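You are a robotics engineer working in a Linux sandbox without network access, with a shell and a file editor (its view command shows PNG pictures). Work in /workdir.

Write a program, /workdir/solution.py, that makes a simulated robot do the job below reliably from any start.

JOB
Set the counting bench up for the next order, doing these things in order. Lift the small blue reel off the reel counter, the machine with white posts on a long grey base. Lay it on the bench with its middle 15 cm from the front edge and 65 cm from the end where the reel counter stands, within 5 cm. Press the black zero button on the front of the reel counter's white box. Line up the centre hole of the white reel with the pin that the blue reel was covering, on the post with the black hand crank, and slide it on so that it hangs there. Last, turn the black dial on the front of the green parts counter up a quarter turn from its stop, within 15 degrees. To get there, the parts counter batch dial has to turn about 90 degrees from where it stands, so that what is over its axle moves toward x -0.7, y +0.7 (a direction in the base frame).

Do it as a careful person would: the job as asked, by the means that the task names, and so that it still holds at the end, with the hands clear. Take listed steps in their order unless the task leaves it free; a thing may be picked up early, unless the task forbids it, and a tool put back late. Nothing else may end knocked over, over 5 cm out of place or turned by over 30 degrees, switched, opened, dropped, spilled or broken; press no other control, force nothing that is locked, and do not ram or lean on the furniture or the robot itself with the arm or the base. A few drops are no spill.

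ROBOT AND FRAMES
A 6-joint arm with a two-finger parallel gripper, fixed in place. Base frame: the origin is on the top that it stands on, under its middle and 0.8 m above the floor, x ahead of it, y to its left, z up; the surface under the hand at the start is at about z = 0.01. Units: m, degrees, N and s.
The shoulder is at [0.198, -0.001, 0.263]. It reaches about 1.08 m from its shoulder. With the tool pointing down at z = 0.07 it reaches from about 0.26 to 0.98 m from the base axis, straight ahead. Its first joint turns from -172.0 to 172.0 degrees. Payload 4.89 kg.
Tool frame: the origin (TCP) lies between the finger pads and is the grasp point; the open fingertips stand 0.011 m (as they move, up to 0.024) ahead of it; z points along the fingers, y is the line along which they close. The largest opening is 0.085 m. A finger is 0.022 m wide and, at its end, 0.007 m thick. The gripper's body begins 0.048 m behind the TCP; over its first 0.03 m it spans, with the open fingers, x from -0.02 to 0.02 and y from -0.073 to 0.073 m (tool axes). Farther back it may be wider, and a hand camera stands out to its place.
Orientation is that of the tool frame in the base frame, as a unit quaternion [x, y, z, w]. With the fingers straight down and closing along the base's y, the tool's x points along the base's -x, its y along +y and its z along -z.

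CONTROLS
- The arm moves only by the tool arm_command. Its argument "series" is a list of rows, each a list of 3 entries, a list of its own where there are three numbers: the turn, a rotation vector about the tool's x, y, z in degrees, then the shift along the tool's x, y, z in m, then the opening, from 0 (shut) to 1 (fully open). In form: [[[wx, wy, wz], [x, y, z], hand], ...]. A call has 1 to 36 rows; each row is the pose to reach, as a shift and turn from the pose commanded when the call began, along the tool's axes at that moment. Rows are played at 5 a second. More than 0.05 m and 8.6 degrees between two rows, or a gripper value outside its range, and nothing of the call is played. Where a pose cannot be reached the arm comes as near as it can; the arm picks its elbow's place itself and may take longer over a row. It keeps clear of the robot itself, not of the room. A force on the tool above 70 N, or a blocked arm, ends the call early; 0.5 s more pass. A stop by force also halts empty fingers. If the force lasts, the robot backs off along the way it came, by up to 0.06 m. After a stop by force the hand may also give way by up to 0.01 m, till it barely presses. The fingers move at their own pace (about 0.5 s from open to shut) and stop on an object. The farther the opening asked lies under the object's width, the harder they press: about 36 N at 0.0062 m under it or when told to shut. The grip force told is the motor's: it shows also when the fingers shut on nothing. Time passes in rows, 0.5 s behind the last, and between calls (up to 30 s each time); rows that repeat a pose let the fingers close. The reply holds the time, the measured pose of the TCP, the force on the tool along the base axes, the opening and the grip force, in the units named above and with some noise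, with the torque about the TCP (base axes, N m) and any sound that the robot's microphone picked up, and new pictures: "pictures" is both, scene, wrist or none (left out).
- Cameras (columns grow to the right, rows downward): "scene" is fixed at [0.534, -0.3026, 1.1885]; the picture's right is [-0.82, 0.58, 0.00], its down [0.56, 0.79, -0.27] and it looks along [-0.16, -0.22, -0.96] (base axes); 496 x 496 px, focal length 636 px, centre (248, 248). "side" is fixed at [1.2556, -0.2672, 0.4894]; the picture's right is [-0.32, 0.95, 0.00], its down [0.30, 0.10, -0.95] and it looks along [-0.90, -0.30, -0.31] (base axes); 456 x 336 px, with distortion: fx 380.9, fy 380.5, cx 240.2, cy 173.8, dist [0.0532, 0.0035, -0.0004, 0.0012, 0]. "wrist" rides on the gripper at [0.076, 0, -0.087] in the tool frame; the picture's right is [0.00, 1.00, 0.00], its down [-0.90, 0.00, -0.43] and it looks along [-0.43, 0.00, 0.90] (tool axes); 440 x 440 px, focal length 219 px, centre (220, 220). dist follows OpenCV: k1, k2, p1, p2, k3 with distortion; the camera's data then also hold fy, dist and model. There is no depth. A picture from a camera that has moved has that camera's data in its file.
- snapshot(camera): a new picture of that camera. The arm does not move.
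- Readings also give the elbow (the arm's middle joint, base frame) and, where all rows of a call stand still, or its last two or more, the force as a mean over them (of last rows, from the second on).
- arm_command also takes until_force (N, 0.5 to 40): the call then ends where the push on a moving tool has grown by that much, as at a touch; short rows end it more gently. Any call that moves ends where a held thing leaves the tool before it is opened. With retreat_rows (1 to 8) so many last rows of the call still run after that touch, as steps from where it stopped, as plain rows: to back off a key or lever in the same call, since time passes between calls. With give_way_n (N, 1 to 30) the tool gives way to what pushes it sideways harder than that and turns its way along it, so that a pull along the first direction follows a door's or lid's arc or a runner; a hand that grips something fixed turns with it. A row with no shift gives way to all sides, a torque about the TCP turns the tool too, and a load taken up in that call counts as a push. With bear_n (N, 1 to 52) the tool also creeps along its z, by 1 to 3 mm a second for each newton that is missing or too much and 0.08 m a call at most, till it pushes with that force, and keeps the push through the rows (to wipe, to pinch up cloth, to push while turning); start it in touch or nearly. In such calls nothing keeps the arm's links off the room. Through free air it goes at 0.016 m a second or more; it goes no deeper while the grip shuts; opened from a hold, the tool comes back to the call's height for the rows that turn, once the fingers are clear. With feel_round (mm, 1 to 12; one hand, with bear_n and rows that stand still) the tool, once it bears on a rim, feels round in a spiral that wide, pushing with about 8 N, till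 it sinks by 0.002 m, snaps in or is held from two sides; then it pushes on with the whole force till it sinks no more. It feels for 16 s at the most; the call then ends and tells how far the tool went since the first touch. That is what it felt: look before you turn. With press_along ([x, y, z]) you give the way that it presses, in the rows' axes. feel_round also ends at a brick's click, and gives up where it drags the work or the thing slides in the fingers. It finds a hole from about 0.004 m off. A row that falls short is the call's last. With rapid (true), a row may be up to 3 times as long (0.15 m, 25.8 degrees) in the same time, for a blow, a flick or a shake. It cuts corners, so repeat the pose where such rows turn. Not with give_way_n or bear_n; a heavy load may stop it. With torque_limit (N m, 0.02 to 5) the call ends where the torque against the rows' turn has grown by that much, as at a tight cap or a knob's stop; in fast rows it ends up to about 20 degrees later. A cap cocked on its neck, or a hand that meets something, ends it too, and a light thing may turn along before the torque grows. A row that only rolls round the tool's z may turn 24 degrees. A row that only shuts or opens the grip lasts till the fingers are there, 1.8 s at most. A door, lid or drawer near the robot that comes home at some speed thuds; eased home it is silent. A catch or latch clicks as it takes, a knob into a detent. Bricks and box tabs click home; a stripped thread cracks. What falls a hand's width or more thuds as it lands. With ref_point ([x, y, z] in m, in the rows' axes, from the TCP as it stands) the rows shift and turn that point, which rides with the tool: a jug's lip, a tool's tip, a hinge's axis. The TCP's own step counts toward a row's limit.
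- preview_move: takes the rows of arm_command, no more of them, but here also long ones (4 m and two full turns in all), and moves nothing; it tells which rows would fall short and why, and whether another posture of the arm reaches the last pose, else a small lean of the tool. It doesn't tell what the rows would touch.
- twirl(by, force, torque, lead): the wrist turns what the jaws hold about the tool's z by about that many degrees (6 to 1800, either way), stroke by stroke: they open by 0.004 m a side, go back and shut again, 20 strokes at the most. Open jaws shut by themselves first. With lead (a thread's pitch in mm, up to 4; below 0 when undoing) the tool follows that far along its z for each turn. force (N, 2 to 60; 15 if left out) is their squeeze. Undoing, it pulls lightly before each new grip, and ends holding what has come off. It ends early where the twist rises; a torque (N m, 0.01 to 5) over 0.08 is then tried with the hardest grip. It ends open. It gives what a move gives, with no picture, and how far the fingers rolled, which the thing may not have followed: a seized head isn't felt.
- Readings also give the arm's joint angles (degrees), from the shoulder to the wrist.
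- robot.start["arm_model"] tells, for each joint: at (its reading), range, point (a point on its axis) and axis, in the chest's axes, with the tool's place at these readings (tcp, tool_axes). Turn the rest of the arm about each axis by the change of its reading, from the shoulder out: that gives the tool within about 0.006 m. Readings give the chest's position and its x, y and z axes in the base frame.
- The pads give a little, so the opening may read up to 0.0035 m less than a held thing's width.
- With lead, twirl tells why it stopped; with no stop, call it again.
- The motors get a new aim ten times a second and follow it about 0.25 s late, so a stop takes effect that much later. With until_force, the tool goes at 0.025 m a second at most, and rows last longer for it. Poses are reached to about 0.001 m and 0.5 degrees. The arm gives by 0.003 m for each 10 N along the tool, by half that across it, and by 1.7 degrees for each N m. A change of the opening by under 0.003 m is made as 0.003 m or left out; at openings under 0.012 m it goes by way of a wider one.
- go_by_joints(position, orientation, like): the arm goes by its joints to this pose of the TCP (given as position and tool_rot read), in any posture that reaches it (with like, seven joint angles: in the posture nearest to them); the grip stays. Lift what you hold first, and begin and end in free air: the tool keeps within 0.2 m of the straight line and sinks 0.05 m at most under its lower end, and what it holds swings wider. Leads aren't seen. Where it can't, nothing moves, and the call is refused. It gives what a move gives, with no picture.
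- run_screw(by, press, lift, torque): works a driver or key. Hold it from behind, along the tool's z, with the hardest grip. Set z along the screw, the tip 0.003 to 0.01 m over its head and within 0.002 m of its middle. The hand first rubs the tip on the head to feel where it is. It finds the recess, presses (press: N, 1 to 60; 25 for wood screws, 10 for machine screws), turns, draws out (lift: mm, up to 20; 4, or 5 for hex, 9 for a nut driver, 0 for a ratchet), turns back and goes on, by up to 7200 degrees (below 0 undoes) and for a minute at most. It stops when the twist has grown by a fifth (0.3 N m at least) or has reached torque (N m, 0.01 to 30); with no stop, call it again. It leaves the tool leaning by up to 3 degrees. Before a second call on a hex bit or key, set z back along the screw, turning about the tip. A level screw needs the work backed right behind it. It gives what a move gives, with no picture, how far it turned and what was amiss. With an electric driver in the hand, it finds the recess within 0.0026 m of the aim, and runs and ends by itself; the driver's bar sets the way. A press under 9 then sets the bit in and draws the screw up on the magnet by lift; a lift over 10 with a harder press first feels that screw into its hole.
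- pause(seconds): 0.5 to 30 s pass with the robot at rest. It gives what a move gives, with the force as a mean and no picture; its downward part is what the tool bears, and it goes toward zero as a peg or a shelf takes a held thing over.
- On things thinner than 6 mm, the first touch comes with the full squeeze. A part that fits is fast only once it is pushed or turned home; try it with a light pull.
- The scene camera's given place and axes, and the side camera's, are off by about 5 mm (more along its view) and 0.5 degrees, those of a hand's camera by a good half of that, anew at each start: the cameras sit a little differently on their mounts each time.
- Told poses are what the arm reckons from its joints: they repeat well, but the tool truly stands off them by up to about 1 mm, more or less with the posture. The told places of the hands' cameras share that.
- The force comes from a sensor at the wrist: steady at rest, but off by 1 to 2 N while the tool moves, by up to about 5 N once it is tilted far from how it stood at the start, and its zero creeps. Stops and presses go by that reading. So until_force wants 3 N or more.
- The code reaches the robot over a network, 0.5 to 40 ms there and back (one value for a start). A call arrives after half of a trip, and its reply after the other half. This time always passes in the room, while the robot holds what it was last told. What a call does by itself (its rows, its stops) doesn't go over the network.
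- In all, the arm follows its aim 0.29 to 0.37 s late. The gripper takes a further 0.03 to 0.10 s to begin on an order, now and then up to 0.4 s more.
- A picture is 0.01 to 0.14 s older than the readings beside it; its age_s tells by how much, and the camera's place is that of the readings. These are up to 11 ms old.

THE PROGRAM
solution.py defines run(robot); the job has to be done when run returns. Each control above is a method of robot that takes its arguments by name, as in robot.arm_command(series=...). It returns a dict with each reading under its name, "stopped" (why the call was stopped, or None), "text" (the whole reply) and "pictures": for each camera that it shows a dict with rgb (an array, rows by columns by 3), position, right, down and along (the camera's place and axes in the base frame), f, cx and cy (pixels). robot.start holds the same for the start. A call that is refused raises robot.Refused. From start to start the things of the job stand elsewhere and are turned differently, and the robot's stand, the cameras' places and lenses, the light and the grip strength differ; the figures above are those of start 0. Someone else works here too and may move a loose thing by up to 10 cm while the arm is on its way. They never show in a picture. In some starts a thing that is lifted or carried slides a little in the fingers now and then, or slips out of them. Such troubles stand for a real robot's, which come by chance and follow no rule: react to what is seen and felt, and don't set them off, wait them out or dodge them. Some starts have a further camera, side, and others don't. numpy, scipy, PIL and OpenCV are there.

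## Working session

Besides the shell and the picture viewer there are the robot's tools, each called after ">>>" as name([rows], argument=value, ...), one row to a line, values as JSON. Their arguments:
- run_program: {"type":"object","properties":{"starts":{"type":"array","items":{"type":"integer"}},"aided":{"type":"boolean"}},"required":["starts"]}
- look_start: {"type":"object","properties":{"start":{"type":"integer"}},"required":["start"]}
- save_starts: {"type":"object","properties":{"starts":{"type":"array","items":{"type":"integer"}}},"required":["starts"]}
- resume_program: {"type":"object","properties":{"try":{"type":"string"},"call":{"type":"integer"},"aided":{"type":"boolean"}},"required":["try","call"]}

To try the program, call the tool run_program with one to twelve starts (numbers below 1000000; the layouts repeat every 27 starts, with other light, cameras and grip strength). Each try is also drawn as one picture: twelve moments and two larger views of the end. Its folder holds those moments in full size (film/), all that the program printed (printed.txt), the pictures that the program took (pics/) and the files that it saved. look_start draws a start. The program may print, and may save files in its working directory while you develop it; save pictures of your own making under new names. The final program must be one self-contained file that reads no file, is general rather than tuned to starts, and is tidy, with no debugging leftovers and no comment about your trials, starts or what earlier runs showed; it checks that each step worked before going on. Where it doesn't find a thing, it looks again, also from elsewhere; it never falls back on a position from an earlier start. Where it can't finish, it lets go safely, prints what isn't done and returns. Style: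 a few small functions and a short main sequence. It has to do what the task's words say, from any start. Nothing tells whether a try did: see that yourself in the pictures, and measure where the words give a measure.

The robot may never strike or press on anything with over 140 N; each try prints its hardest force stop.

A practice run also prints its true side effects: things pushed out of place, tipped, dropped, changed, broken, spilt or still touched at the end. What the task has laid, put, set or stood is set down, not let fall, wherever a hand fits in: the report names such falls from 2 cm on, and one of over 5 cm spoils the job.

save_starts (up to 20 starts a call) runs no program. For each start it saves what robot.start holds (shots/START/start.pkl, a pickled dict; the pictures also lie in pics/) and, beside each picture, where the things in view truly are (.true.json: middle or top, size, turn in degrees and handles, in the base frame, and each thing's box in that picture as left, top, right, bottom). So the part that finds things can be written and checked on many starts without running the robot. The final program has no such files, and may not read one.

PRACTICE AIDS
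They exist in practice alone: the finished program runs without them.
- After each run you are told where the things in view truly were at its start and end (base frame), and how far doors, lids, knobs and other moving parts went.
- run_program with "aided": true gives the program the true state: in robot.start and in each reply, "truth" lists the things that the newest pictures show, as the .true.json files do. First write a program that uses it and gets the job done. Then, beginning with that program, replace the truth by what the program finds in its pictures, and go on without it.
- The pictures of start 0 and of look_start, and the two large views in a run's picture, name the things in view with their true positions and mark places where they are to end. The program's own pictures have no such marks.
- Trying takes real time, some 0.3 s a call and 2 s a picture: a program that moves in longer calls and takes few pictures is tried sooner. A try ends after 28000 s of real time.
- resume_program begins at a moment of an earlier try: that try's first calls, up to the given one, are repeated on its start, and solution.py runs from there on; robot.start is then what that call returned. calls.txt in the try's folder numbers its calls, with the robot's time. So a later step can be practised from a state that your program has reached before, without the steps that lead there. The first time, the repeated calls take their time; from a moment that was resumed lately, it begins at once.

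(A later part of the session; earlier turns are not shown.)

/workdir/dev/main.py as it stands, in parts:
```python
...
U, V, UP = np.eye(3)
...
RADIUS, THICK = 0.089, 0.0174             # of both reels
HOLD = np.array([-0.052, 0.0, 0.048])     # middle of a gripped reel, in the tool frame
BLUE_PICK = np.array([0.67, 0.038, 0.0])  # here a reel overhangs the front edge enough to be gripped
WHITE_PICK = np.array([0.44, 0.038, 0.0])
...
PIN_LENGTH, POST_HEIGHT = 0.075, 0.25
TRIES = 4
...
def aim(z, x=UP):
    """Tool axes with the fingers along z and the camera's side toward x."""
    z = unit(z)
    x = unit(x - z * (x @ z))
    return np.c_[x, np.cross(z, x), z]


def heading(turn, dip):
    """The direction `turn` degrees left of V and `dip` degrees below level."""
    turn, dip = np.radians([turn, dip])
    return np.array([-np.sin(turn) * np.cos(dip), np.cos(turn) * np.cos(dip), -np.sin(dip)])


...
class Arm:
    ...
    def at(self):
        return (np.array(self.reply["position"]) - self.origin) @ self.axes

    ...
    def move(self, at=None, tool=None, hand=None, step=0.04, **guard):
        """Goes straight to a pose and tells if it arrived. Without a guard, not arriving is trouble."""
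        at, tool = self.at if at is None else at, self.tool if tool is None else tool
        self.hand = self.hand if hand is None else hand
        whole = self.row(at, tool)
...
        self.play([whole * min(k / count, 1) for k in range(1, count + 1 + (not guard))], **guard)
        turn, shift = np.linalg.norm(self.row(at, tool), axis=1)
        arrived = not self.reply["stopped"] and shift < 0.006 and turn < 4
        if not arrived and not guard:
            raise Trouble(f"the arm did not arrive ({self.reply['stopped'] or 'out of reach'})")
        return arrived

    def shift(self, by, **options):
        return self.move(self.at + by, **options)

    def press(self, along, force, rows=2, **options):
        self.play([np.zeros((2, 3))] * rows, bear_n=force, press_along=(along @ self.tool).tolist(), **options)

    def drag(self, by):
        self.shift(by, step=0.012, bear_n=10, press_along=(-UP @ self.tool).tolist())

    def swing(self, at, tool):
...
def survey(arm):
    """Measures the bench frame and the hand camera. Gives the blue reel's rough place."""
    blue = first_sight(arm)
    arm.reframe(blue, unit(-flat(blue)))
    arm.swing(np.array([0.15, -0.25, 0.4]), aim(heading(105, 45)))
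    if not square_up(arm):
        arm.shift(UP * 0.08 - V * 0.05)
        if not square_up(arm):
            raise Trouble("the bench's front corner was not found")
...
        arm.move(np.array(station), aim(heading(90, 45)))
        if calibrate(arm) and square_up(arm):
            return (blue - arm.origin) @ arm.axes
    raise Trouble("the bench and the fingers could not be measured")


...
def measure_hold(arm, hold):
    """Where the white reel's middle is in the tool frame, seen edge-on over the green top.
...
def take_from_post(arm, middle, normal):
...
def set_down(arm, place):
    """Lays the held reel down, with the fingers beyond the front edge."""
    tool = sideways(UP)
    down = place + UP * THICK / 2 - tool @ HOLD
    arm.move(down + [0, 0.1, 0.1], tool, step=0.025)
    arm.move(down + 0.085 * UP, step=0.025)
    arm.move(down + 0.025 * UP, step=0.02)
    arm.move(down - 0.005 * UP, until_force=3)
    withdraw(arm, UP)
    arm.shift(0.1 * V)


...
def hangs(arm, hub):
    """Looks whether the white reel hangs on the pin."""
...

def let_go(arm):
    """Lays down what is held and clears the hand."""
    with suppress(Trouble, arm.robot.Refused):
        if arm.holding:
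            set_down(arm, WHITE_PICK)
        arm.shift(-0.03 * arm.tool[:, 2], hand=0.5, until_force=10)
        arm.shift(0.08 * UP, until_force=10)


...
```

View /tmp/g.png

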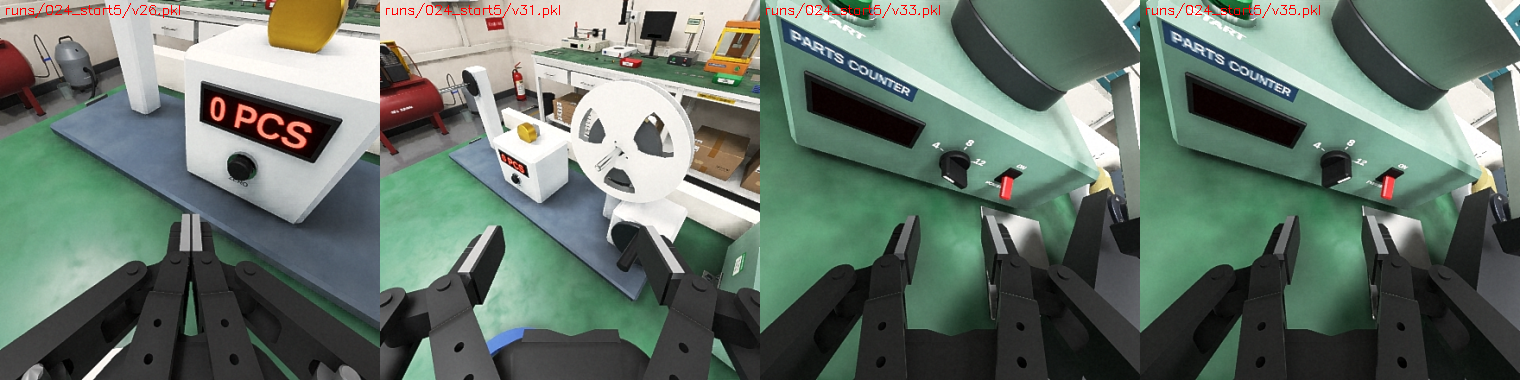

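```bash
cd /workdir && python3 - <<'EOF'
p='dev/main.py'; s=open(p).read()
s=s.replace('''    arm.move(down - 0.005 * UP, until_force=3)
''','''    for force in (3, 6):
        if arm.at[2] > down[2] + 0.004:
            arm.move(down - 0.005 * UP, until_force=force)
''')
s=s.replace('''def let_go(arm):
    """Lays down what is held and clears the hand."""''','''def let_go(arm, place):
    """Lays down what is held and clears the hand."""''')
s=s.replace('''        if arm.holding:
            set_down(arm, WHITE_PICK)
        arm.shift(-0.03''','''        if arm.holding:
            set_down(arm, place)
        arm.shift(-0.03''')
s=s.replace('        let_go(arm)\n','        let_go(arm, BLUE_PICK if "blue" in left[0] else WHITE_PICK)\n')
s=s.replace('''        count = int(np.ceil(max(1, np.linalg.norm(whole[0]) / 7.5, min(35, np.linalg.norm(whole[1]) / step))))''','''        count = int(np.ceil(np.clip(max(np.linalg.norm(whole, axis=1) / [7.5, step]), 1, 35)))''')
s=s.replace('''    def press(self, along, force, rows=2, **options):
''','''    def press(self, along, force, rows=2, **options):
        """Pushes with a steady force."""
''')
s=s.replace('''    def drag(self, by):
''','''    def drag(self, by):
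        """Shifts the hand while it bears down."""
''')
s=s.replace('''    for station in ([0.72, -0.01, 0.28], [0.7, 0.0, 0.25], [0.74, -0.02, 0.31]):   # the edge between the fingers
''','''    for station in ([0.72, -0.01, 0.28], [0.7, 0.0, 0.25], [0.74, -0.02, 0.31]):   # over the front edge
''')
open(p,'w').write(s)
EOF
awk 'length>120{print FILENAME": "FNR}' dev/main.py; python3 -m pyflakes dev/main.py 2>&1 | head; wc -l dev/main.py; sed -n '/^# -* handling reels/,$p' dev/main.py
```

```text
python3.13: No module named pyflakes
679 dev/main.py
# ---------------------------------------------------------------- handling reels

def over(place, height):
    """The pose with the fingertips this high over a lying reel; over its near side if it lies far off."""
    tool = aim(heading(60, 35))
    return place + [max(0, 0.37 - place[0]), 0, THICK + height] - tool @ [-0.011, 0, 0.024], tool


def hover(arm, shade, place):
    """Goes over a lying reel, following it if it has been moved, and gives its place."""
    for _ in range(TRIES):
        arm.move(*over(place + 0.03 * U, 0.11), hand=1)
        seen = see_lying(arm.look(), shade, place, 0.15)
        if seen is not None and np.linalg.norm(seen - place) < 0.02:
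            return seen
        place = search_lying(arm, shade) if seen is None else seen
    raise Trouble(f"the {shade.name} reel could not be located")


def slide(arm, shade, place, goal, tolerance):
    """Slides a lying reel to the goal with the fingertips on its middle, and gives where it then lies."""
    for _ in range(TRIES + 1):
        place = hover(arm, shade, place)
        if np.linalg.norm(flat(place) - goal) < tolerance and place[2] < THICK / 2:
            return flat(place)
        arm.move(*over(place, 0.025), hand=0.3)
        arm.move(*over(place, -0.01), until_force=4)
        if arm.reply["stopped"]:
            forward = V * min(0, FREE_DEPTH - place[1])
            for leg in (forward, U * (goal - place), V * (goal - place) - forward):
                if np.linalg.norm(leg) > 0.001:
                    arm.drag(leg)
            place = goal
        arm.shift(UP * 0.02, until_force=30)
    raise Trouble(f"the {shade.name} reel could not be slid into place")


def grip(arm, middle, normal):
    """From right before a reel, takes it by its faces. Tells if it is held."""
    if arm.move(middle - arm.tool @ HOLD, step=0.01, until_force=6):
        arm.move(hand=0)
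        arm.holding = abs(arm.reply["opening"] - THICK) < 0.004
    if not arm.holding:
        withdraw(arm, normal)
    return arm.holding


def withdraw(arm, normal):
    """Lets go of a reel and draws the hand off it and up."""
    arm.holding = False
    arm.move(hand=0.45)
    arm.shift(-0.065 * arm.tool[:, 2], step=0.02)
    arm.shift(0.1 * normal)


def take_from_post(arm, middle, normal):
    tool = sideways(normal)
    before = middle - tool @ HOLD - 0.07 * tool[:, 2]
    arm.move(before + 0.06 * normal, tool, hand=0.45)
    arm.move(before)
    if grip(arm, middle, normal):
        arm.shift(0.025 * normal, step=0.01)
        arm.shift(-0.19 * V, step=0.025)
    return arm.holding


def take_from_bench(arm, shade, pick):
    """Slides a reel part way over the front edge, takes it there and lifts it over the bench."""
    place = slide(arm, shade, search_lying(arm, shade), pick, 0.005)
    middle, tool = place + UP * THICK / 2, sideways(UP)
    before = middle - tool @ HOLD - 0.065 * tool[:, 2]
    arm.move(before + [0, 0.08, 0.11], tool, hand=0.45)
    arm.move(before + 0.1 * UP)
    arm.move(before)
    if grip(arm, middle, UP):
        arm.shift(0.085 * UP, step=0.02)
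        arm.shift(0.1 * V, step=0.025)
    else:
        arm.shift(0.1 * V)
    return arm.holding


def set_down(arm, place):
    """Lays the held reel down, with the fingers beyond the front edge."""
    tool = sideways(UP)
    down = place + UP * THICK / 2 - tool @ HOLD
    arm.move(down + [0, 0.1, 0.1], tool, step=0.025)
    arm.move(down + 0.085 * UP, step=0.025)
    arm.move(down + 0.025 * UP, step=0.02)
    for force in (3, 6):
        if arm.at[2] > down[2] + 0.004:
            arm.move(down - 0.005 * UP, until_force=force)
    withdraw(arm, UP)
    arm.shift(0.1 * V)


def thread(arm, hub):
    """Slides the held white reel onto the pin and lets it go. Tells if it went on."""
    tool, hold = aim(heading(90, 43)), HOLD
    arm.move(hub + [-0.05, -0.27, -0.02] - tool @ hold, tool, step=0.02)
    for _ in range(TRIES):
        arm.move(hub + [-0.02, -0.2, 0] - tool @ hold, step=0.02)
        hold = measure_hold(arm, hold)
        home = hub - V * THICK / 2 - tool @ hold
        arm.move(home - V * (PIN_LENGTH + 0.015), tool, step=0.02)
        arm.move(home + V * 0.006, step=0.01, until_force=8, give_way_n=3)
        if (home - arm.at) @ V > PIN_LENGTH - 0.015:
            arm.press(V, 8, feel_round=7)
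            if (home - arm.at) @ V < PIN_LENGTH - 0.006:
                arm.shift(V * ((home - arm.at) @ V + 0.006), step=0.01, until_force=8, give_way_n=3)
        if (home - arm.at) @ V < 0.015:
            arm.shift(-0.004 * V, until_force=30)
            arm.holding = False
            arm.move(hand=0.35)
            arm.shift(0.07 * UP, step=0.02)
            return True
        arm.shift(V * ((home - arm.at) @ V - PIN_LENGTH - 0.02), step=0.01, until_force=20, give_way_n=3)
    return False


def hangs(arm, hub):
    """Looks whether the white reel hangs on the pin."""
    arm.move(hub + [0.03, -0.21, 0.14], aim(heading(45, 25)), hand=1)
    for views in looks(arm, hub, [([0.06, -0.2, 0.05], aim(heading(40, 20)))]):
        middle, score = fit(lambda x: reel_shape(x, V), hub - V * 0.012, views, BRIGHT)
        if score > 0.3 and np.linalg.norm(np.cross(middle - hub, V)) < 0.012:
            return True
    return False


# ---------------------------------------------------------------- the steps

def make_room(arm):
    """Slides the white reel aside if it lies where the blue one has to go."""
    white = search_lying(arm, WHITE)
    if GOAL[0] - white[0] < 2 * RADIUS + 0.01:
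        slide(arm, WHITE, white, np.array([WHITE_PICK[0], white[1], 0]), 0.02)
        arm.rise()


def lay_blue(arm, post):
    make_room(arm)
    for _ in range(TRIES):
        with suppress(Slipped):
            reel = find_on_post(arm, post)
            if take_from_post(arm, *reel) if reel else take_from_bench(arm, BLUE, BLUE_PICK):
                set_down(arm, BLUE_PICK)
                make_room(arm)
                slide(arm, BLUE, BLUE_PICK, GOAL, 0.01)
                return
        arm.rise()
    raise Trouble("the blue reel could not be carried")


def find_hub(arm, post):
    """The black disc at the foot of the pin that the blue reel was covering."""
    arm.move(*OVERVIEW, hand=1)
    return find_round(arm, "pin", hub_shape, 0.029, post + [0, 0.04, -0.03],
                      [([0.03, -0.18, 0.04], aim(heading(35, 25))), ([0.055, -0.07, 0.06], aim(heading(80, 40)))])


def press_zero(arm, hub):
    tool = aim(heading(35, 25))
    arm.move(hub + [0, -0.26, 0.04], tool, hand=0)
    face = find_round(arm, "zero button", button_shape, 0.012, hub + [-0.22, -0.075, -0.15],
                      [([0.055, -0.15, 0.06], tool), ([0.01, -0.085, 0.015], tool)])
    touching = face - tool @ [0.009, 0.007, 0.024]
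    for force in (15, 30, 45):
        arm.move(touching - 0.02 * V)
        arm.move(touching - 0.004 * V, until_force=4)
        arm.press(V, force, rows=10)
        clicked = "click" in str(arm.reply.get("heard"))
        arm.move(touching - 0.03 * V, until_force=40)
        if clicked:
            arm.move(touching + [0.05, -0.15, 0.1])
            return
    raise Trouble("the zero button did not click")


def hang_white(arm, hub):
    for _ in range(TRIES):
        with suppress(Slipped):
            if take_from_bench(arm, WHITE, WHITE_PICK):
                if not thread(arm, hub):
                    set_down(arm, WHITE_PICK)
                elif hangs(arm, hub):
                    return
    raise Trouble("the white reel does not hang on the pin")


def turn_dial(arm, hub):
    near = hub + [0.355, -0.095, -0.155]
    arm.move(near + [-0.08, -0.13, 0.12], dial_pose(near, -10)[1], hand=0.5)
    foot, angle = find_dial(arm, near)
    target = angle + 90
    for _ in range(TRIES):
        entry = np.clip(angle, target - 60, target - 10)     # the closing jaws take up the rest
        arm.move(*dial_pose(foot, entry, 0.03), hand=0.5)
        arm.move(*dial_pose(foot, entry), step=0.01, until_force=5)
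        arm.move(hand=0)
        if arm.reply["opening"] > 0.004:
            arm.play([arm.row(*dial_pose(foot, a)) for a in np.linspace(entry, target, 13)[1:]])
        arm.move(hand=0.5)
        arm.shift(0.008 * (UP - V))
        arm.move(*dial_pose(foot, -10, 0.03))
        foot, angle = find_dial(arm, foot)
        if abs(angle - target) < 8:
            arm.move(foot + [-0.08, -0.13, 0.12], dial_pose(foot, -10)[1])
            return
    raise Trouble("the dial does not stand at a quarter turn")


def check_blue(arm):
    """Puts the blue reel back if it has been moved meanwhile."""
    place = search_lying(arm, BLUE)
    if np.linalg.norm(place - GOAL) > 0.03:
        slide(arm, BLUE, place, GOAL, 0.01)
        arm.rise()


def let_go(arm, place):
    """Lays down what is held and clears the hand."""
    with suppress(Trouble, arm.robot.Refused):
        if arm.holding:
            set_down(arm, place)
        arm.shift(-0.03 * arm.tool[:, 2], hand=0.5, until_force=10)
        arm.shift(0.08 * UP, until_force=10)


def run(robot):
    arm = Arm(robot)
    left = ["lay the blue reel on the bench", "press the zero button", "hang the white reel on the pin",
            "turn the dial", "check that the blue reel is still in place"]
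    try:
        post = survey(arm)
        lay_blue(arm, post)
        left.pop(0)
        hub = find_hub(arm, post)
        for step in (press_zero, hang_white, turn_dial):
            step(arm, hub)
            left.pop(0)
        check_blue(arm)
        print("The bench is set up.")
    except Exception as trouble:
        let_go(arm, BLUE_PICK if "blue" in left[0] else WHITE_PICK)
        print(f"Stopped: {trouble}. Not done: {'; '.join(left)}.")
```

```bash
cd /workdir && python3 - <<'EOF'
p='dev/main.py'; s=open(p).read()
s=s.replace('''        arm.shift(0.085 * UP, step=0.02)
        arm.shift(0.1 * V, step=0.025)
    else:
        arm.shift(0.1 * V)
''','''        arm.shift(0.085 * UP, step=0.02)
    arm.shift(0.1 * V, step=0.025)
''')
old=s[s.index('def thread(arm, hub):'):s.index('def hangs(arm, hub):')]
new='''def push_on(arm, home):
    """Pushes the held reel along the pin, feeling for the hole if the pin misses it. Gives the way left."""
    def gap():
        return (home - arm.at) @ V

    arm.move(home + V * 0.006, step=0.01, until_force=8, give_way_n=3)
    if gap() > PIN_LENGTH - 0.015:
        arm.press(V, 8, feel_round=7)
        if gap() < PIN_LENGTH - 0.006:
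            arm.shift(V * (gap() + 0.006), step=0.01, until_force=8, give_way_n=3)
    return gap()


def thread(arm, hub):
    """Slides the held white reel onto the pin and lets it go. Tells if it went on."""
    tool, hold = aim(heading(90, 43)), HOLD
    arm.move(hub + [-0.05, -0.27, -0.02] - tool @ hold, tool, step=0.02)
    for _ in range(TRIES):
        arm.move(hub + [-0.02, -0.2, 0] - tool @ hold, step=0.02)
        hold = measure_hold(arm, hold)
        home = hub - V * THICK / 2 - tool @ hold
        arm.move(home - V * (PIN_LENGTH + 0.015), tool, step=0.02)
        gap = push_on(arm, home)
        if gap < 0.015:
            arm.shift(-0.004 * V, until_force=30)
            arm.holding = False
            arm.move(hand=0.35)
            arm.shift(0.07 * UP, step=0.02)
            return True
        arm.shift(V * (gap - PIN_LENGTH - 0.02), step=0.01, until_force=20, give_way_n=3)
    return False


'''
s=s.replace(old,new)
s=s.replace('''def take_from_post(arm, middle, normal):
''','''def take_from_post(arm, middle, normal):
    """Takes the blue reel by its near rim and lifts it clear of the reel counter."""
''')
open(p,'w').write(s)
EOF
cp dev/main.py solution.py; python3 -c "import solution"; grep -nE "print|open\(|pickle|truth" solution.py; rm -rf __pycache__; md5sum solution.py
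```

```text
684:        print("The bench is set up.")
687:        print(f"Stopped: {trouble}. Not done: {'; '.join(left)}.")
8cdf6dc2906cdfb5ddb404572be04a40  solution.py
```

>>> run_program(starts=[405,406,407,408,409,410,411,412,413,414,415,416])

```text
start 405: the program ran to its end; ended at 168 s after 110 calls; force stops 0; side effects: none; picture: runs/025_start405/film.png
truly, at the start (base frame, m): small reel middle [0.34, -0.65, 0.244], turned -45.0 degrees; counting bench top [0.141, -0.283, 0.0], turned 135.0 degrees; reel counter zero button middle [0.515, -0.786, 0.07], slid to -0.0 (shut 0.0, open 0.004); small reel middle [0.668, -0.592, 0.009], turned 153.0 degrees; reel counter take-up spindle pin top [0.336, -0.654, 0.225], turned 135.0 degrees; parts counter batch dial middle [0.132, -0.356, 0.065], turned to -0.0 degrees (shut 0.0, open 140.0); reel counter take-up spindle middle [0.315, -0.675, 0.22], turned to -0.0 degrees (shut 0.0, open 360.0); parts counter start button middle [0.177, -0.46, 0.128], slid to -0.0 (shut 0.0, open 0.004); reel counter crank middle [0.292, -0.585, 0.087], turned to -0.0 degrees (shut 0.0, open 360.0)
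truly, at the end (base frame, m): small reel middle [0.497, -0.425, 0.009], turned -47.0 degrees; counting bench top [0.141, -0.283, 0.0], turned 135.0 degrees; reel counter zero button middle [0.515, -0.786, 0.07], slid to -0.0 (shut 0.0, open 0.004); small reel middle [0.319, -0.671, 0.217], turned 135.0 degrees; reel counter take-up spindle pin top [0.336, -0.654, 0.225], turned 135.0 degrees; parts counter batch dial middle [0.132, -0.356, 0.065], turned to 93.4 degrees (shut 0.0, open 140.0); reel counter take-up spindle middle [0.315, -0.675, 0.22], turned to -0.1 degrees (shut 0.0, open 360.0); reel counter crank middle [0.292, -0.585, 0.087], turned to -0.1 degrees (shut 0.0, open 360.0); parts counter start button middle [0.177, -0.46, 0.128], slid to -0.0 (shut 0.0, open 0.004)
truly, parts that move: reel counter zero button slides from 0 (shut) to 4 (open) mm: -0 at the start, -0 to 4 on the way, -0 at the end; parts counter batch dial turns from 0 (shut) to 140 (open) degrees: -0 at the start, -0 to 93.4 on the way, 93.4 at the end; reel counter take-up spindle turns from 0 (shut) to 360 (open) degrees: -0 at the start, -0.1 to -0 on the way, -0.1 at the end; parts counter start button slides from 0 (shut) to 4 (open) mm: -0 at the start, -0 to -0 on the way, -0 at the end; reel counter crank turns from 0 (shut) to 360 (open) degrees: -0 at the start, -0.1 to -0 on the way, -0.1 at the end; parts counter power switch turns from -25 (shut) to 25 (open) degrees: -25 at the start, -25 to -25 on the way, -25 at the end; reel counter supply spindle turns from 0 (shut) to 360 (open) degrees: -0 at the start, -0 to -0 on the way, -0 at the end
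The bench is set up.

start 406: the program ran to its end; ended at 170 s after 110 calls; force stops 0; side effects: none; picture: runs/025_start406/film.png
truly, at the start (base frame, m): small reel middle [0.269, -0.65, 0.244], turned -45.0 degrees; counting bench top [0.071, -0.283, 0.0], turned 135.0 degrees; reel counter zero button middle [0.444, -0.786, 0.07], slid to -0.0 (shut 0.0, open 0.004); small reel middle [0.562, -0.592, 0.009], turned 127.0 degrees; reel counter take-up spindle pin top [0.266, -0.654, 0.225], turned 135.0 degrees; parts counter batch dial middle [0.061, -0.356, 0.065], turned to -0.0 degrees (shut 0.0, open 140.0); parts counter start button middle [0.106, -0.46, 0.128], slid to -0.0 (shut 0.0, open 0.004); reel counter take-up spindle middle [0.244, -0.675, 0.22], turned to -0.0 degrees (shut 0.0, open 360.0); parts counter power switch middle [0.016, -0.309, 0.065], turned to -25.0 degrees (shut -25.0, open 25.0); reel counter crank middle [0.222, -0.585, 0.087], turned to -0.0 degrees (shut 0.0, open 360.0)
truly, at the end (base frame, m): small reel middle [0.422, -0.421, 0.009], turned -46.0 degrees; counting bench top [0.071, -0.283, 0.0], turned 135.0 degrees; reel counter zero button middle [0.444, -0.786, 0.07], slid to -0.0 (shut 0.0, open 0.004); small reel middle [0.247, -0.67, 0.218], turned 135.0 degrees; reel counter take-up spindle pin top [0.266, -0.654, 0.225], turned 135.0 degrees; parts counter batch dial middle [0.061, -0.356, 0.065], turned to 92.9 degrees (shut 0.0, open 140.0); reel counter take-up spindle middle [0.244, -0.675, 0.22], turned to -0.0 degrees (shut 0.0, open 360.0); reel counter crank middle [0.222, -0.585, 0.087], turned to -0.0 degrees (shut 0.0, open 360.0); parts counter start button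 middle [0.106, -0.46, 0.128], slid to -0.0 (shut 0.0, open 0.004)
truly, parts that move: reel counter zero button slides from 0 (shut) to 4 (open) mm: -0 at the start, -0 to 4 on the way, -0 at the end; parts counter batch dial turns from 0 (shut) to 140 (open) degrees: -0 at the start, -0 to 92.9 on the way, 92.9 at the end; parts counter start button slides from 0 (shut) to 4 (open) mm: -0 at the start, -0 to -0 on the way, -0 at the end; reel counter take-up spindle turns from 0 (shut) to 360 (open) degrees: -0 at the start, -0 to -0 on the way, -0 at the end; parts counter power switch turns from -25 (shut) to 25 (open) degrees: -25 at the start, -25 to -25 on the way, -25 at the end; reel counter crank turns from 0 (shut) to 360 (open) degrees: -0 at the start, -0 to -0 on the way, -0 at the end; reel counter supply spindle turns from 0 (shut) to 360 (open) degrees: -0 at the start, -0 to -0 on the way, -0 at the end
The bench is set up.

start 407: the program ran to its end; ended at 164 s after 110 calls; force stops 0; side effects: none; picture: runs/025_start407/film.png
truly, at the start (base frame, m): small reel middle [0.269, -0.65, 0.244], turned -45.0 degrees; counting bench top [0.071, -0.283, 0.0], turned 135.0 degrees; reel counter zero button middle [0.444, -0.786, 0.07], slid to -0.0 (shut 0.0, open 0.004); small reel middle [0.523, -0.651, 0.009], turned -135.0 degrees; reel counter take-up spindle pin top [0.266, -0.654, 0.225], turned 135.0 degrees; parts counter batch dial middle [0.061, -0.356, 0.065], turned to -0.0 degrees (shut 0.0, open 140.0)
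truly, at the end (base frame, m): small reel middle [0.427, -0.425, 0.009], turned -46.0 degrees; counting bench top [0.071, -0.283, 0.0], turned 135.0 degrees; reel counter zero button middle [0.444, -0.786, 0.07], slid to -0.0 (shut 0.0, open 0.004); small reel middle [0.247, -0.671, 0.218], turned 135.0 degrees; reel counter take-up spindle pin top [0.266, -0.654, 0.225], turned 135.0 degrees; parts counter batch dial middle [0.061, -0.356, 0.065], turned to 94.1 degrees (shut 0.0, open 140.0); reel counter take-up spindle middle [0.244, -0.675, 0.22], turned to -0.0 degrees (shut 0.0, open 360.0); reel counter crank middle [0.222, -0.585, 0.087], turned to -0.0 degrees (shut 0.0, open 360.0); parts counter start button middle [0.106, -0.46, 0.128], slid to -0.0 (shut 0.0, open 0.004)
truly, parts that move: reel counter zero button slides from 0 (shut) to 4 (open) mm: -0 at the start, -0 to 4 on the way, -0 at the end; parts counter batch dial turns from 0 (shut) to 140 (open) degrees: -0 at the start, -0 to 94.1 on the way, 94.1 at the end; reel counter crank turns from 0 (shut) to 360 (open) degrees: -0 at the start, -0 to -0 on the way, -0 at the end; parts counter start button slides from 0 (shut) to 4 (open) mm: -0 at the start, -0 to -0 on the way, -0 at the end; parts counter power switch turns from -25 (shut) to 25 (open) degrees: -25 at the start, -25 to -25 on the way, -25 at the end; reel counter take-up spindle turns from 0 (shut) to 360 (open) degrees: 0 at the start, 0 to 0 on the way, -0 at the end; reel counter supply spindle turns from 0 (shut) to 360 (open) degrees: -0 at the start, -0 to -0 on the way, -0 at the end
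The bench is set up.

start 408: the program ran to its end; ended at 166 s after 110 calls; force stops 0; side effects: none; picture: runs/025_start408/film.png
truly, at the start (base frame, m): small reel middle [0.304, -0.686, 0.244], turned -45.0 degrees; counting bench top [0.106, -0.318, 0.0], turned 135.0 degrees; reel counter zero button middle [0.479, -0.822, 0.07], slid to -0.0 (shut 0.0, open 0.004); small reel middle [0.622, -0.635, 0.009], turned 103.0 degrees; reel counter take-up spindle pin top [0.301, -0.689, 0.225], turned 135.0 degrees; parts counter batch dial middle [0.096, -0.391, 0.065], turned to -0.0 degrees (shut 0.0, open 140.0); parts counter start button middle [0.141, -0.495, 0.128], slid to -0.0 (shut 0.0, open 0.004); parts counter power switch middle [0.052, -0.344, 0.065], turned to -25.0 degrees (shut -25.0, open 25.0); reel counter crank middle [0.257, -0.62, 0.087], turned to -0.0 degrees (shut 0.0, open 360.0)
truly, at the end (base frame, m): small reel middle [0.462, -0.46, 0.009], turned -45.0 degrees; counting bench top [0.106, -0.318, 0.0], turned 135.0 degrees; reel counter zero button middle [0.479, -0.822, 0.07], slid to -0.0 (shut 0.0, open 0.004); small reel middle [0.284, -0.707, 0.218], turned 136.0 degrees; reel counter take-up spindle pin top [0.301, -0.689, 0.225], turned 135.0 degrees; parts counter batch dial middle [0.096, -0.391, 0.065], turned to 93.5 degrees (shut 0.0, open 140.0); reel counter take-up spindle middle [0.28, -0.71, 0.22], turned to 0.0 degrees (shut 0.0, open 360.0); reel counter crank middle [0.257, -0.62, 0.087], turned to 0.0 degrees (shut 0.0, open 360.0); parts counter start button middle [0.141, -0.495, 0.128], slid to -0.0 (shut 0.0, open 0.004)
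truly, parts that move: reel counter zero button slides from 0 (shut) to 4 (open) mm: -0 at the start, -0 to 4 on the way, -0 at the end; parts counter batch dial turns from 0 (shut) to 140 (open) degrees: -0 at the start, -0 to 93.5 on the way, 93.5 at the end; parts counter start button slides from 0 (shut) to 4 (open) mm: -0 at the start, -0 to -0 on the way, -0 at the end; parts counter power switch turns from -25 (shut) to 25 (open) degrees: -25 at the start, -25 to -25 on the way, -25 at the end; reel counter crank turns from 0 (shut) to 360 (open) degrees: -0 at the start, -0 to -0 on the way, 0 at the end; reel counter take-up spindle turns from 0 (shut) to 360 (open) degrees: -0 at the start, -0 to -0 on the way, 0 at the end; reel counter supply spindle turns from 0 (shut) to 360 (open) degrees: -0 at the start, -0 to -0 on the way, -0 at the end
The bench is set up.

start 409: the program ran to its end; ended at 163 s after 110 calls; force stops 0; side effects: none; picture: runs/025_start409/film.png
truly, at the start (base frame, m): small reel middle [0.269, -0.65, 0.244], turned -45.0 degrees; counting bench top [0.071, -0.283, 0.0], turned 135.0 degrees; reel counter zero button middle [0.444, -0.786, 0.07], slid to -0.0 (shut 0.0, open 0.004); small reel middle [0.591, -0.578, 0.009], turned 97.0 degrees; reel counter take-up spindle pin top [0.266, -0.654, 0.225], turned 135.0 degrees; parts counter batch dial middle [0.061, -0.356, 0.065], turned to -0.0 degrees (shut 0.0, open 140.0)
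truly, at the end (base frame, m): small reel middle [0.421, -0.42, 0.009], turned -46.0 degrees; counting bench top [0.071, -0.283, 0.0], turned 135.0 degrees; reel counter zero button middle [0.444, -0.786, 0.07], slid to -0.0 (shut 0.0, open 0.004); small reel middle [0.249, -0.672, 0.218], turned 137.0 degrees; reel counter take-up spindle pin top [0.266, -0.654, 0.225], turned 135.0 degrees; parts counter batch dial middle [0.061, -0.356, 0.065], turned to 92.5 degrees (shut 0.0, open 140.0); reel counter take-up spindle middle [0.244, -0.675, 0.22], turned to -0.2 degrees (shut 0.0, open 360.0); reel counter crank middle [0.222, -0.585, 0.087], turned to -0.2 degrees (shut 0.0, open 360.0); parts counter start button middle [0.106, -0.46, 0.128], slid to -0.0 (shut 0.0, open 0.004)
truly, parts that move: reel counter zero button slides from 0 (shut) to 4 (open) mm: -0 at the start, -0 to 4 on the way, -0 at the end; parts counter batch dial turns from 0 (shut) to 140 (open) degrees: -0 at the start, -0 to 92.5 on the way, 92.5 at the end; reel counter crank turns from 0 (shut) to 360 (open) degrees: -0 at the start, -0.2 to -0 on the way, -0.2 at the end; parts counter start button slides from 0 (shut) to 4 (open) mm: -0 at the start, -0 to -0 on the way, -0 at the end; reel counter take-up spindle turns from 0 (shut) to 360 (open) degrees: -0 at the start, -0.2 to -0 on the way, -0.2 at the end; parts counter power switch turns from -25 (shut) to 25 (open) degrees: -25 at the start, -25 to -25 on the way, -25 at the end; reel counter supply spindle turns from 0 (shut) to 360 (open) degrees: -0 at the start, -0 to -0 on the way, -0 at the end
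The bench is set up.

start 410: the program ran to its end; ended at 169 s after 110 calls; force stops 0; side effects: none; picture: runs/025_start410/film.png
truly, at the start (base frame, m): small reel middle [0.269, -0.65, 0.244], turned -45.0 degrees; counting bench top [0.071, -0.283, 0.0], turned 135.0 degrees; reel counter zero button middle [0.444, -0.786, 0.07], slid to -0.0 (shut 0.0, open 0.004); small reel middle [0.564, -0.591, 0.009], turned 145.0 degrees; reel counter take-up spindle pin top [0.266, -0.654, 0.225], turned 135.0 degrees; parts counter batch dial middle [0.061, -0.356, 0.065], turned to -0.0 degrees (shut 0.0, open 140.0)
truly, at the end (base frame, m): small reel middle [0.425, -0.423, 0.009], turned -46.0 degrees; counting bench top [0.071, -0.283, 0.0], turned 135.0 degrees; reel counter zero button middle [0.444, -0.786, 0.07], slid to -0.0 (shut 0.0, open 0.004); small reel middle [0.248, -0.671, 0.218], turned 135.0 degrees; reel counter take-up spindle pin top [0.266, -0.654, 0.225], turned 135.0 degrees; parts counter batch dial middle [0.061, -0.356, 0.065], turned to 94.1 degrees (shut 0.0, open 140.0); reel counter take-up spindle middle [0.244, -0.675, 0.22], turned to -0.0 degrees (shut 0.0, open 360.0); reel counter crank middle [0.222, -0.585, 0.087], turned to -0.0 degrees (shut 0.0, open 360.0); parts counter start button middle [0.106, -0.46, 0.128], slid to -0.0 (shut 0.0, open 0.004)
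truly, parts that move: reel counter zero button slides from 0 (shut) to 4 (open) mm: -0 at the start, -0 to 4 on the way, -0 at the end; parts counter batch dial turns from 0 (shut) to 140 (open) degrees: -0 at the start, -0 to 94.1 on the way, 94.1 at the end; reel counter crank turns from 0 (shut) to 360 (open) degrees: -0 at the start, -0 to -0 on the way, -0 at the end; parts counter start button slides from 0 (shut) to 4 (open) mm: -0 at the start, -0 to -0 on the way, -0 at the end; parts counter power switch turns from -25 (shut) to 25 (open) degrees: -25 at the start, -25 to -25 on the way, -25 at the end; reel counter take-up spindle turns from 0 (shut) to 360 (open) degrees: 0 at the start, 0 to 0 on the way, -0 at the end; reel counter supply spindle turns from 0 (shut) to 360 (open) degrees: -0 at the start, -0 to -0 on the way, -0 at the end
The bench is set up.

start 411: the program ran to its end; ended at 165 s after 110 calls; force stops 0; side effects: none; picture: runs/025_start411/film.png
truly, at the start (base frame, m): small reel middle [0.269, -0.65, 0.244], turned -45.0 degrees; counting bench top [0.071, -0.283, 0.0], turned 135.0 degrees; reel counter zero button middle [0.444, -0.786, 0.07], slid to -0.0 (shut 0.0, open 0.004); small reel middle [0.59, -0.576, 0.009], turned -18.0 degrees; reel counter take-up spindle pin top [0.266, -0.654, 0.225], turned 135.0 degrees; parts counter batch dial middle [0.061, -0.356, 0.065], turned to -0.0 degrees (shut 0.0, open 140.0); reel counter take-up spindle middle [0.244, -0.675, 0.22], turned to -0.0 degrees (shut 0.0, open 360.0); parts counter start button middle [0.106, -0.46, 0.128], slid to -0.0 (shut 0.0, open 0.004); reel counter crank middle [0.221, -0.585, 0.087], turned to -0.0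 degrees (shut 0.0, open 360.0)
truly, at the end (base frame, m): small reel middle [0.418, -0.419, 0.009], turned -46.0 degrees; counting bench top [0.071, -0.283, 0.0], turned 135.0 degrees; reel counter zero button middle [0.444, -0.786, 0.07], slid to -0.0 (shut 0.0, open 0.004); small reel middle [0.248, -0.671, 0.218], turned -45.0 degrees; reel counter take-up spindle pin top [0.266, -0.654, 0.225], turned 135.0 degrees; parts counter batch dial middle [0.061, -0.356, 0.065], turned to 92.7 degrees (shut 0.0, open 140.0); reel counter take-up spindle middle [0.244, -0.675, 0.22], turned to 0.0 degrees (shut 0.0, open 360.0); reel counter crank middle [0.221, -0.585, 0.087], turned to 0.0 degrees (shut 0.0, open 360.0); parts counter start button middle [0.106, -0.46, 0.128], slid to -0.0 (shut 0.0, open 0.004)
truly, parts that move: reel counter zero button slides from 0 (shut) to 4 (open) mm: -0 at the start, -0 to 4 on the way, -0 at the end; parts counter batch dial turns from 0 (shut) to 140 (open) degrees: -0 at the start, -0 to 92.7 on the way, 92.7 at the end; reel counter take-up spindle turns from 0 (shut) to 360 (open) degrees: -0 at the start, -0 to -0 on the way, 0 at the end; parts counter start button slides from 0 (shut) to 4 (open) mm: -0 at the start, -0 to -0 on the way, -0 at the end; reel counter crank turns from 0 (shut) to 360 (open) degrees: -0 at the start, -0 to -0 on the way, 0 at the end; parts counter power switch turns from -25 (shut) to 25 (open) degrees: -25 at the start, -25 to -25 on the way, -25 at the end; reel counter supply spindle turns from 0 (shut) to 360 (open) degrees: -0 at the start, -0 to -0 on the way, -0 at the end
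The bench is set up.

start 412: the program ran to its end; ended at 159 s after 110 calls; force stops 0; side effects: none; picture: runs/025_start412/film.png
truly, at the start (base frame, m): small reel middle [0.304, -0.686, 0.244], turned -45.0 degrees; counting bench top [0.106, -0.318, 0.0], turned 135.0 degrees; reel counter zero button middle [0.479, -0.822, 0.07], slid to -0.0 (shut 0.0, open 0.004); small reel middle [0.631, -0.616, 0.009], turned 109.0 degrees; reel counter take-up spindle pin top [0.301, -0.689, 0.225], turned 135.0 degrees; parts counter batch dial middle [0.096, -0.391, 0.065], turned to -0.0 degrees (shut 0.0, open 140.0); parts counter start button middle [0.141, -0.495, 0.128], slid to -0.0 (shut 0.0, open 0.004)
truly, at the end (base frame, m): small reel middle [0.459, -0.458, 0.009], turned -46.0 degrees; counting bench top [0.106, -0.318, 0.0], turned 135.0 degrees; reel counter zero button middle [0.479, -0.822, 0.07], slid to -0.0 (shut 0.0, open 0.004); small reel middle [0.283, -0.706, 0.218], turned 135.0 degrees; reel counter take-up spindle pin top [0.301, -0.689, 0.225], turned 135.0 degrees; parts counter batch dial middle [0.096, -0.391, 0.065], turned to 92.4 degrees (shut 0.0, open 140.0); reel counter take-up spindle middle [0.28, -0.71, 0.22], turned to 0.0 degrees (shut 0.0, open 360.0); reel counter crank middle [0.257, -0.62, 0.087], turned to 0.0 degrees (shut 0.0, open 360.0); parts counter start button middle [0.141, -0.495, 0.128], slid to -0.0 (shut 0.0, open 0.004)
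truly, parts that move: reel counter zero button slides from 0 (shut) to 4 (open) mm: -0 at the start, -0 to 4 on the way, -0 at the end; parts counter batch dial turns from 0 (shut) to 140 (open) degrees: -0 at the start, -0 to 92.4 on the way, 92.4 at the end; parts counter start button slides from 0 (shut) to 4 (open) mm: -0 at the start, -0 to -0 on the way, -0 at the end; reel counter take-up spindle turns from 0 (shut) to 360 (open) degrees: -0 at the start, -0 to -0 on the way, 0 at the end; reel counter crank turns from 0 (shut) to 360 (open) degrees: -0 at the start, -0 to -0 on the way, 0 at the end; parts counter power switch turns from -25 (shut) to 25 (open) degrees: -25 at the start, -25 to -25 on the way, -25 at the end; reel counter supply spindle turns from 0 (shut) to 360 (open) degrees: -0 at the start, -0 to -0 on the way, -0 at the end
The bench is set up.

start 413: the program ran to its end; ended at 179 s after 112 calls; force stops 0; side effects: none; picture: runs/025_start413/film.png
truly, at the start (base frame, m): small reel middle [0.7, -0.219, 0.244], turned 0.0 degrees; counting bench top [0.3, -0.1, 0.0], turned 180.0 degrees; reel counter zero button middle [0.92, -0.192, 0.07], slid to -0.0 (shut 0.0, open 0.004); small reel middle [0.862, 0.001, 0.009], turned 77.0 degrees; reel counter take-up spindle pin top [0.7, -0.225, 0.225], turned 180.0 degrees; parts counter batch dial middle [0.345, -0.159, 0.065], turned to -0.0 degrees (shut 0.0, open 140.0); parts counter power switch middle [0.28, -0.157, 0.065], turned to -25.0 degrees (shut -25.0, open 25.0)
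truly, at the end (base frame, m): small reel middle [0.655, 0.05, 0.009], turned -1.0 degrees; counting bench top [0.3, -0.1, 0.0], turned 180.0 degrees; reel counter zero button middle [0.92, -0.192, 0.07], slid to -0.0 (shut 0.0, open 0.004); small reel middle [0.699, -0.249, 0.218], turned 0.0 degrees; reel counter take-up spindle pin top [0.7, -0.225, 0.225], turned 180.0 degrees; parts counter batch dial middle [0.345, -0.159, 0.065], turned to 93.4 degrees (shut 0.0, open 140.0); reel counter take-up spindle middle [0.7, -0.255, 0.22], turned to -0.0 degrees (shut 0.0, open 360.0); reel counter crank middle [0.62, -0.207, 0.087], turned to -0.0 degrees (shut 0.0, open 360.0); parts counter start button middle [0.45, -0.2, 0.128], slid to -0.0 (shut 0.0, open 0.004)
truly, parts that move: reel counter zero button slides from 0 (shut) to 4 (open) mm: -0 at the start, -0 to 4 on the way, -0 at the end; parts counter batch dial turns from 0 (shut) to 140 (open) degrees: -0 at the start, -0 to 93.4 on the way, 93.4 at the end; parts counter power switch turns from -25 (shut) to 25 (open) degrees: -25 at the start, -25 to -25 on the way, -25 at the end; reel counter take-up spindle turns from 0 (shut) to 360 (open) degrees: -0 at the start, -0 to -0 on the way, -0 at the end; reel counter crank turns from 0 (shut) to 360 (open) degrees: -0 at the start, -0 to -0 on the way, -0 at the end; parts counter start button slides from 0 (shut) to 4 (open) mm: -0 at the start, -0 to -0 on the way, -0 at the end; reel counter supply spindle turns from 0 (shut) to 360 (open) degrees: -0 at the start, -0 to -0 on the way, -0 at the end
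The bench is set up.

start 414: the program ran to its end; ended at 172 s after 110 calls; force stops 0; side effects: none; picture: runs/025_start414/film.png
truly, at the start (base frame, m): small reel middle [0.305, -0.685, 0.244], turned -45.0 degrees; counting bench top [0.106, -0.318, 0.0], turned 135.0 degrees; reel counter zero button middle [0.48, -0.822, 0.07], slid to -0.0 (shut 0.0, open 0.004); small reel middle [0.581, -0.645, 0.009], turned 138.0 degrees; reel counter take-up spindle pin top [0.301, -0.689, 0.225], turned 135.0 degrees; parts counter batch dial middle [0.096, -0.391, 0.065], turned to -0.0 degrees (shut 0.0, open 140.0)
truly, at the end (base frame, m): small reel middle [0.46, -0.459, 0.009], turned -46.0 degrees; counting bench top [0.106, -0.318, 0.0], turned 135.0 degrees; reel counter zero button middle [0.48, -0.822, 0.07], slid to -0.0 (shut 0.0, open 0.004); small reel middle [0.283, -0.706, 0.218], turned 135.0 degrees; reel counter take-up spindle pin top [0.301, -0.689, 0.225], turned 135.0 degrees; parts counter batch dial middle [0.096, -0.391, 0.065], turned to 93.4 degrees (shut 0.0, open 140.0); reel counter take-up spindle middle [0.28, -0.71, 0.22], turned to 0.0 degrees (shut 0.0, open 360.0); reel counter crank middle [0.257, -0.62, 0.087], turned to 0.0 degrees (shut 0.0, open 360.0); parts counter start button middle [0.142, -0.495, 0.128], slid to -0.0 (shut 0.0, open 0.004)
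truly, parts that move: reel counter zero button slides from 0 (shut) to 4 (open) mm: -0 at the start, -0 to 4 on the way, -0 at the end; parts counter batch dial turns from 0 (shut) to 140 (open) degrees: -0 at the start, -0 to 93.4 on the way, 93.4 at the end; reel counter crank turns from 0 (shut) to 360 (open) degrees: -0 at the start, -0 to -0 on the way, 0 at the end; parts counter start button slides from 0 (shut) to 4 (open) mm: -0 at the start, -0 to -0 on the way, -0 at the end; reel counter take-up spindle turns from 0 (shut) to 360 (open) degrees: -0 at the start, -0 to -0 on the way, 0 at the end; parts counter power switch turns from -25 (shut) to 25 (open) degrees: -25 at the start, -25 to -25 on the way, -25 at the end; reel counter supply spindle turns from 0 (shut) to 360 (open) degrees: -0 at the start, -0 to -0 on the way, -0 at the end
The bench is set up.

start 415: the program ran to its end; ended at 159 s after 110 calls; force stops 0; side effects: none; picture: runs/025_start415/film.png
truly, at the start (base frame, m): small reel middle [0.305, -0.685, 0.244], turned -45.0 degrees; counting bench top [0.106, -0.318, 0.0], turned 135.0 degrees; reel counter zero button middle [0.48, -0.822, 0.07], slid to -0.0 (shut 0.0, open 0.004); small reel middle [0.624, -0.62, 0.009], turned 111.0 degrees; reel counter take-up spindle pin top [0.301, -0.689, 0.225], turned 135.0 degrees; parts counter batch dial middle [0.096, -0.391, 0.065], turned to -0.0 degrees (shut 0.0, open 140.0)
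truly, at the end (base frame, m): small reel middle [0.458, -0.458, 0.009], turned -46.0 degrees; counting bench top [0.106, -0.318, 0.0], turned 135.0 degrees; reel counter zero button middle [0.48, -0.822, 0.07], slid to -0.0 (shut 0.0, open 0.004); small reel middle [0.283, -0.707, 0.218], turned 135.0 degrees; reel counter take-up spindle pin top [0.301, -0.689, 0.225], turned 135.0 degrees; parts counter batch dial middle [0.096, -0.391, 0.065], turned to 93.9 degrees (shut 0.0, open 140.0); reel counter take-up spindle middle [0.28, -0.71, 0.22], turned to -0.0 degrees (shut 0.0, open 360.0); reel counter crank middle [0.257, -0.62, 0.087], turned to -0.0 degrees (shut 0.0, open 360.0); parts counter start button middle [0.142, -0.495, 0.128], slid to -0.0 (shut 0.0, open 0.004)
truly, parts that move: reel counter zero button slides from 0 (shut) to 4 (open) mm: -0 at the start, -0 to 4 on the way, -0 at the end; parts counter batch dial turns from 0 (shut) to 140 (open) degrees: -0 at the start, -0 to 93.9 on the way, 93.9 at the end; reel counter crank turns from 0 (shut) to 360 (open) degrees: -0 at the start, -0 to -0 on the way, -0 at the end; parts counter start button slides from 0 (shut) to 4 (open) mm: -0 at the start, -0 to -0 on the way, -0 at the end; parts counter power switch turns from -25 (shut) to 25 (open) degrees: -25 at the start, -25 to -25 on the way, -25 at the end; reel counter take-up spindle turns from 0 (shut) to 360 (open) degrees: -0 at the start, -0 to -0 on the way, -0 at the end; reel counter supply spindle turns from 0 (shut) to 360 (open) degrees: -0 at the start, -0 to -0 on the way, -0 at the end
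The bench is set up.

start 416: the program ran to its end; ended at 166 s after 110 calls; force stops 0; side effects: none; picture: runs/025_start416/film.png
truly, at the start (base frame, m): small reel middle [0.269, -0.65, 0.244], turned -45.0 degrees; counting bench top [0.071, -0.283, 0.0], turned 135.0 degrees; reel counter zero button middle [0.444, -0.786, 0.07], slid to -0.0 (shut 0.0, open 0.004); small reel middle [0.596, -0.599, 0.009], turned -42.0 degrees; reel counter take-up spindle pin top [0.266, -0.654, 0.225], turned 135.0 degrees; parts counter batch dial middle [0.061, -0.356, 0.065], turned to -0.0 degrees (shut 0.0, open 140.0); parts counter start button middle [0.106, -0.46, 0.128], slid to -0.0 (shut 0.0, open 0.004); reel counter crank middle [0.222, -0.585, 0.087], turned to -0.0 degrees (shut 0.0, open 360.0); parts counter power switch middle [0.016, -0.309, 0.065], turned to -25.0 degrees (shut -25.0, open 25.0)
truly, at the end (base frame, m): small reel middle [0.428, -0.425, 0.009], turned -46.0 degrees; counting bench top [0.071, -0.283, 0.0], turned 135.0 degrees; reel counter zero button middle [0.444, -0.786, 0.07], slid to -0.0 (shut 0.0, open 0.004); small reel middle [0.247, -0.671, 0.218], turned -45.0 degrees; reel counter take-up spindle pin top [0.266, -0.654, 0.225], turned 135.0 degrees; parts counter batch dial middle [0.061, -0.356, 0.065], turned to 92.2 degrees (shut 0.0, open 140.0); reel counter take-up spindle middle [0.244, -0.675, 0.22], turned to -0.1 degrees (shut 0.0, open 360.0); reel counter crank middle [0.222, -0.585, 0.087], turned to -0.1 degrees (shut 0.0, open 360.0); parts counter start button middle [0.106, -0.46, 0.128], slid to -0.0 (shut 0.0, open 0.004)
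truly, parts that move: reel counter zero button slides from 0 (shut) to 4 (open) mm: -0 at the start, -0 to 4 on the way, -0 at the end; parts counter batch dial turns from 0 (shut) to 140 (open) degrees: -0 at the start, -0 to 92.2 on the way, 92.2 at the end; parts counter start button slides from 0 (shut) to 4 (open) mm: -0 at the start, -0 to -0 on the way, -0 at the end; reel counter crank turns from 0 (shut) to 360 (open) degrees: -0 at the start, -0.1 to -0 on the way, -0.1 at the end; parts counter power switch turns from -25 (shut) to 25 (open) degrees: -25 at the start, -25 to -25 on the way, -25 at the end; reel counter take-up spindle turns from 0 (shut) to 360 (open) degrees: 0 at the start, -0.1 to 0 on the way, -0.1 at the end; reel counter supply spindle turns from 0 (shut) to 360 (open) degrees: -0 at the start, -0 to -0 on the way, -0 at the end
The bench is set up.
```

View /workdir/runs/025_start413/film.png

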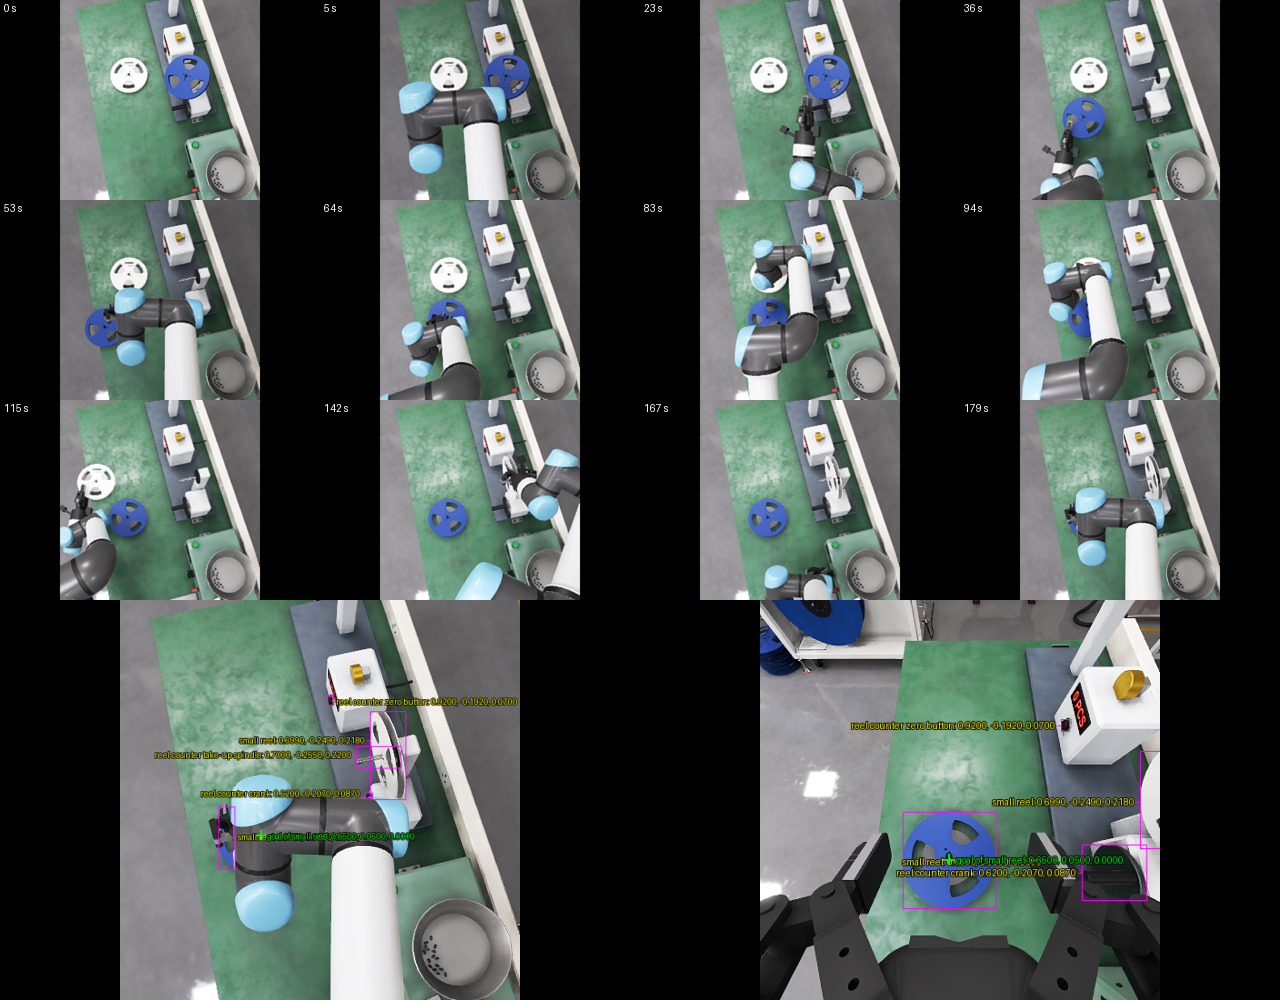

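```bash
cd /workdir && diff <(awk '{print $4}' runs/025_start412/calls.txt) <(awk '{print $4}' runs/025_start413/calls.txt); head -8 runs/025_start413/calls.txt
```

```text
88a89,90
> arm_command
> arm_command
1 0.0 s snapshot
2 5.1 s go_by_joints
3 6.2 s arm_command
4 6.2 s snapshot
5 8.1 s arm_command
6 8.1 s snapshot
7 9.3 s snapshot
8 10.3 s arm_command
```

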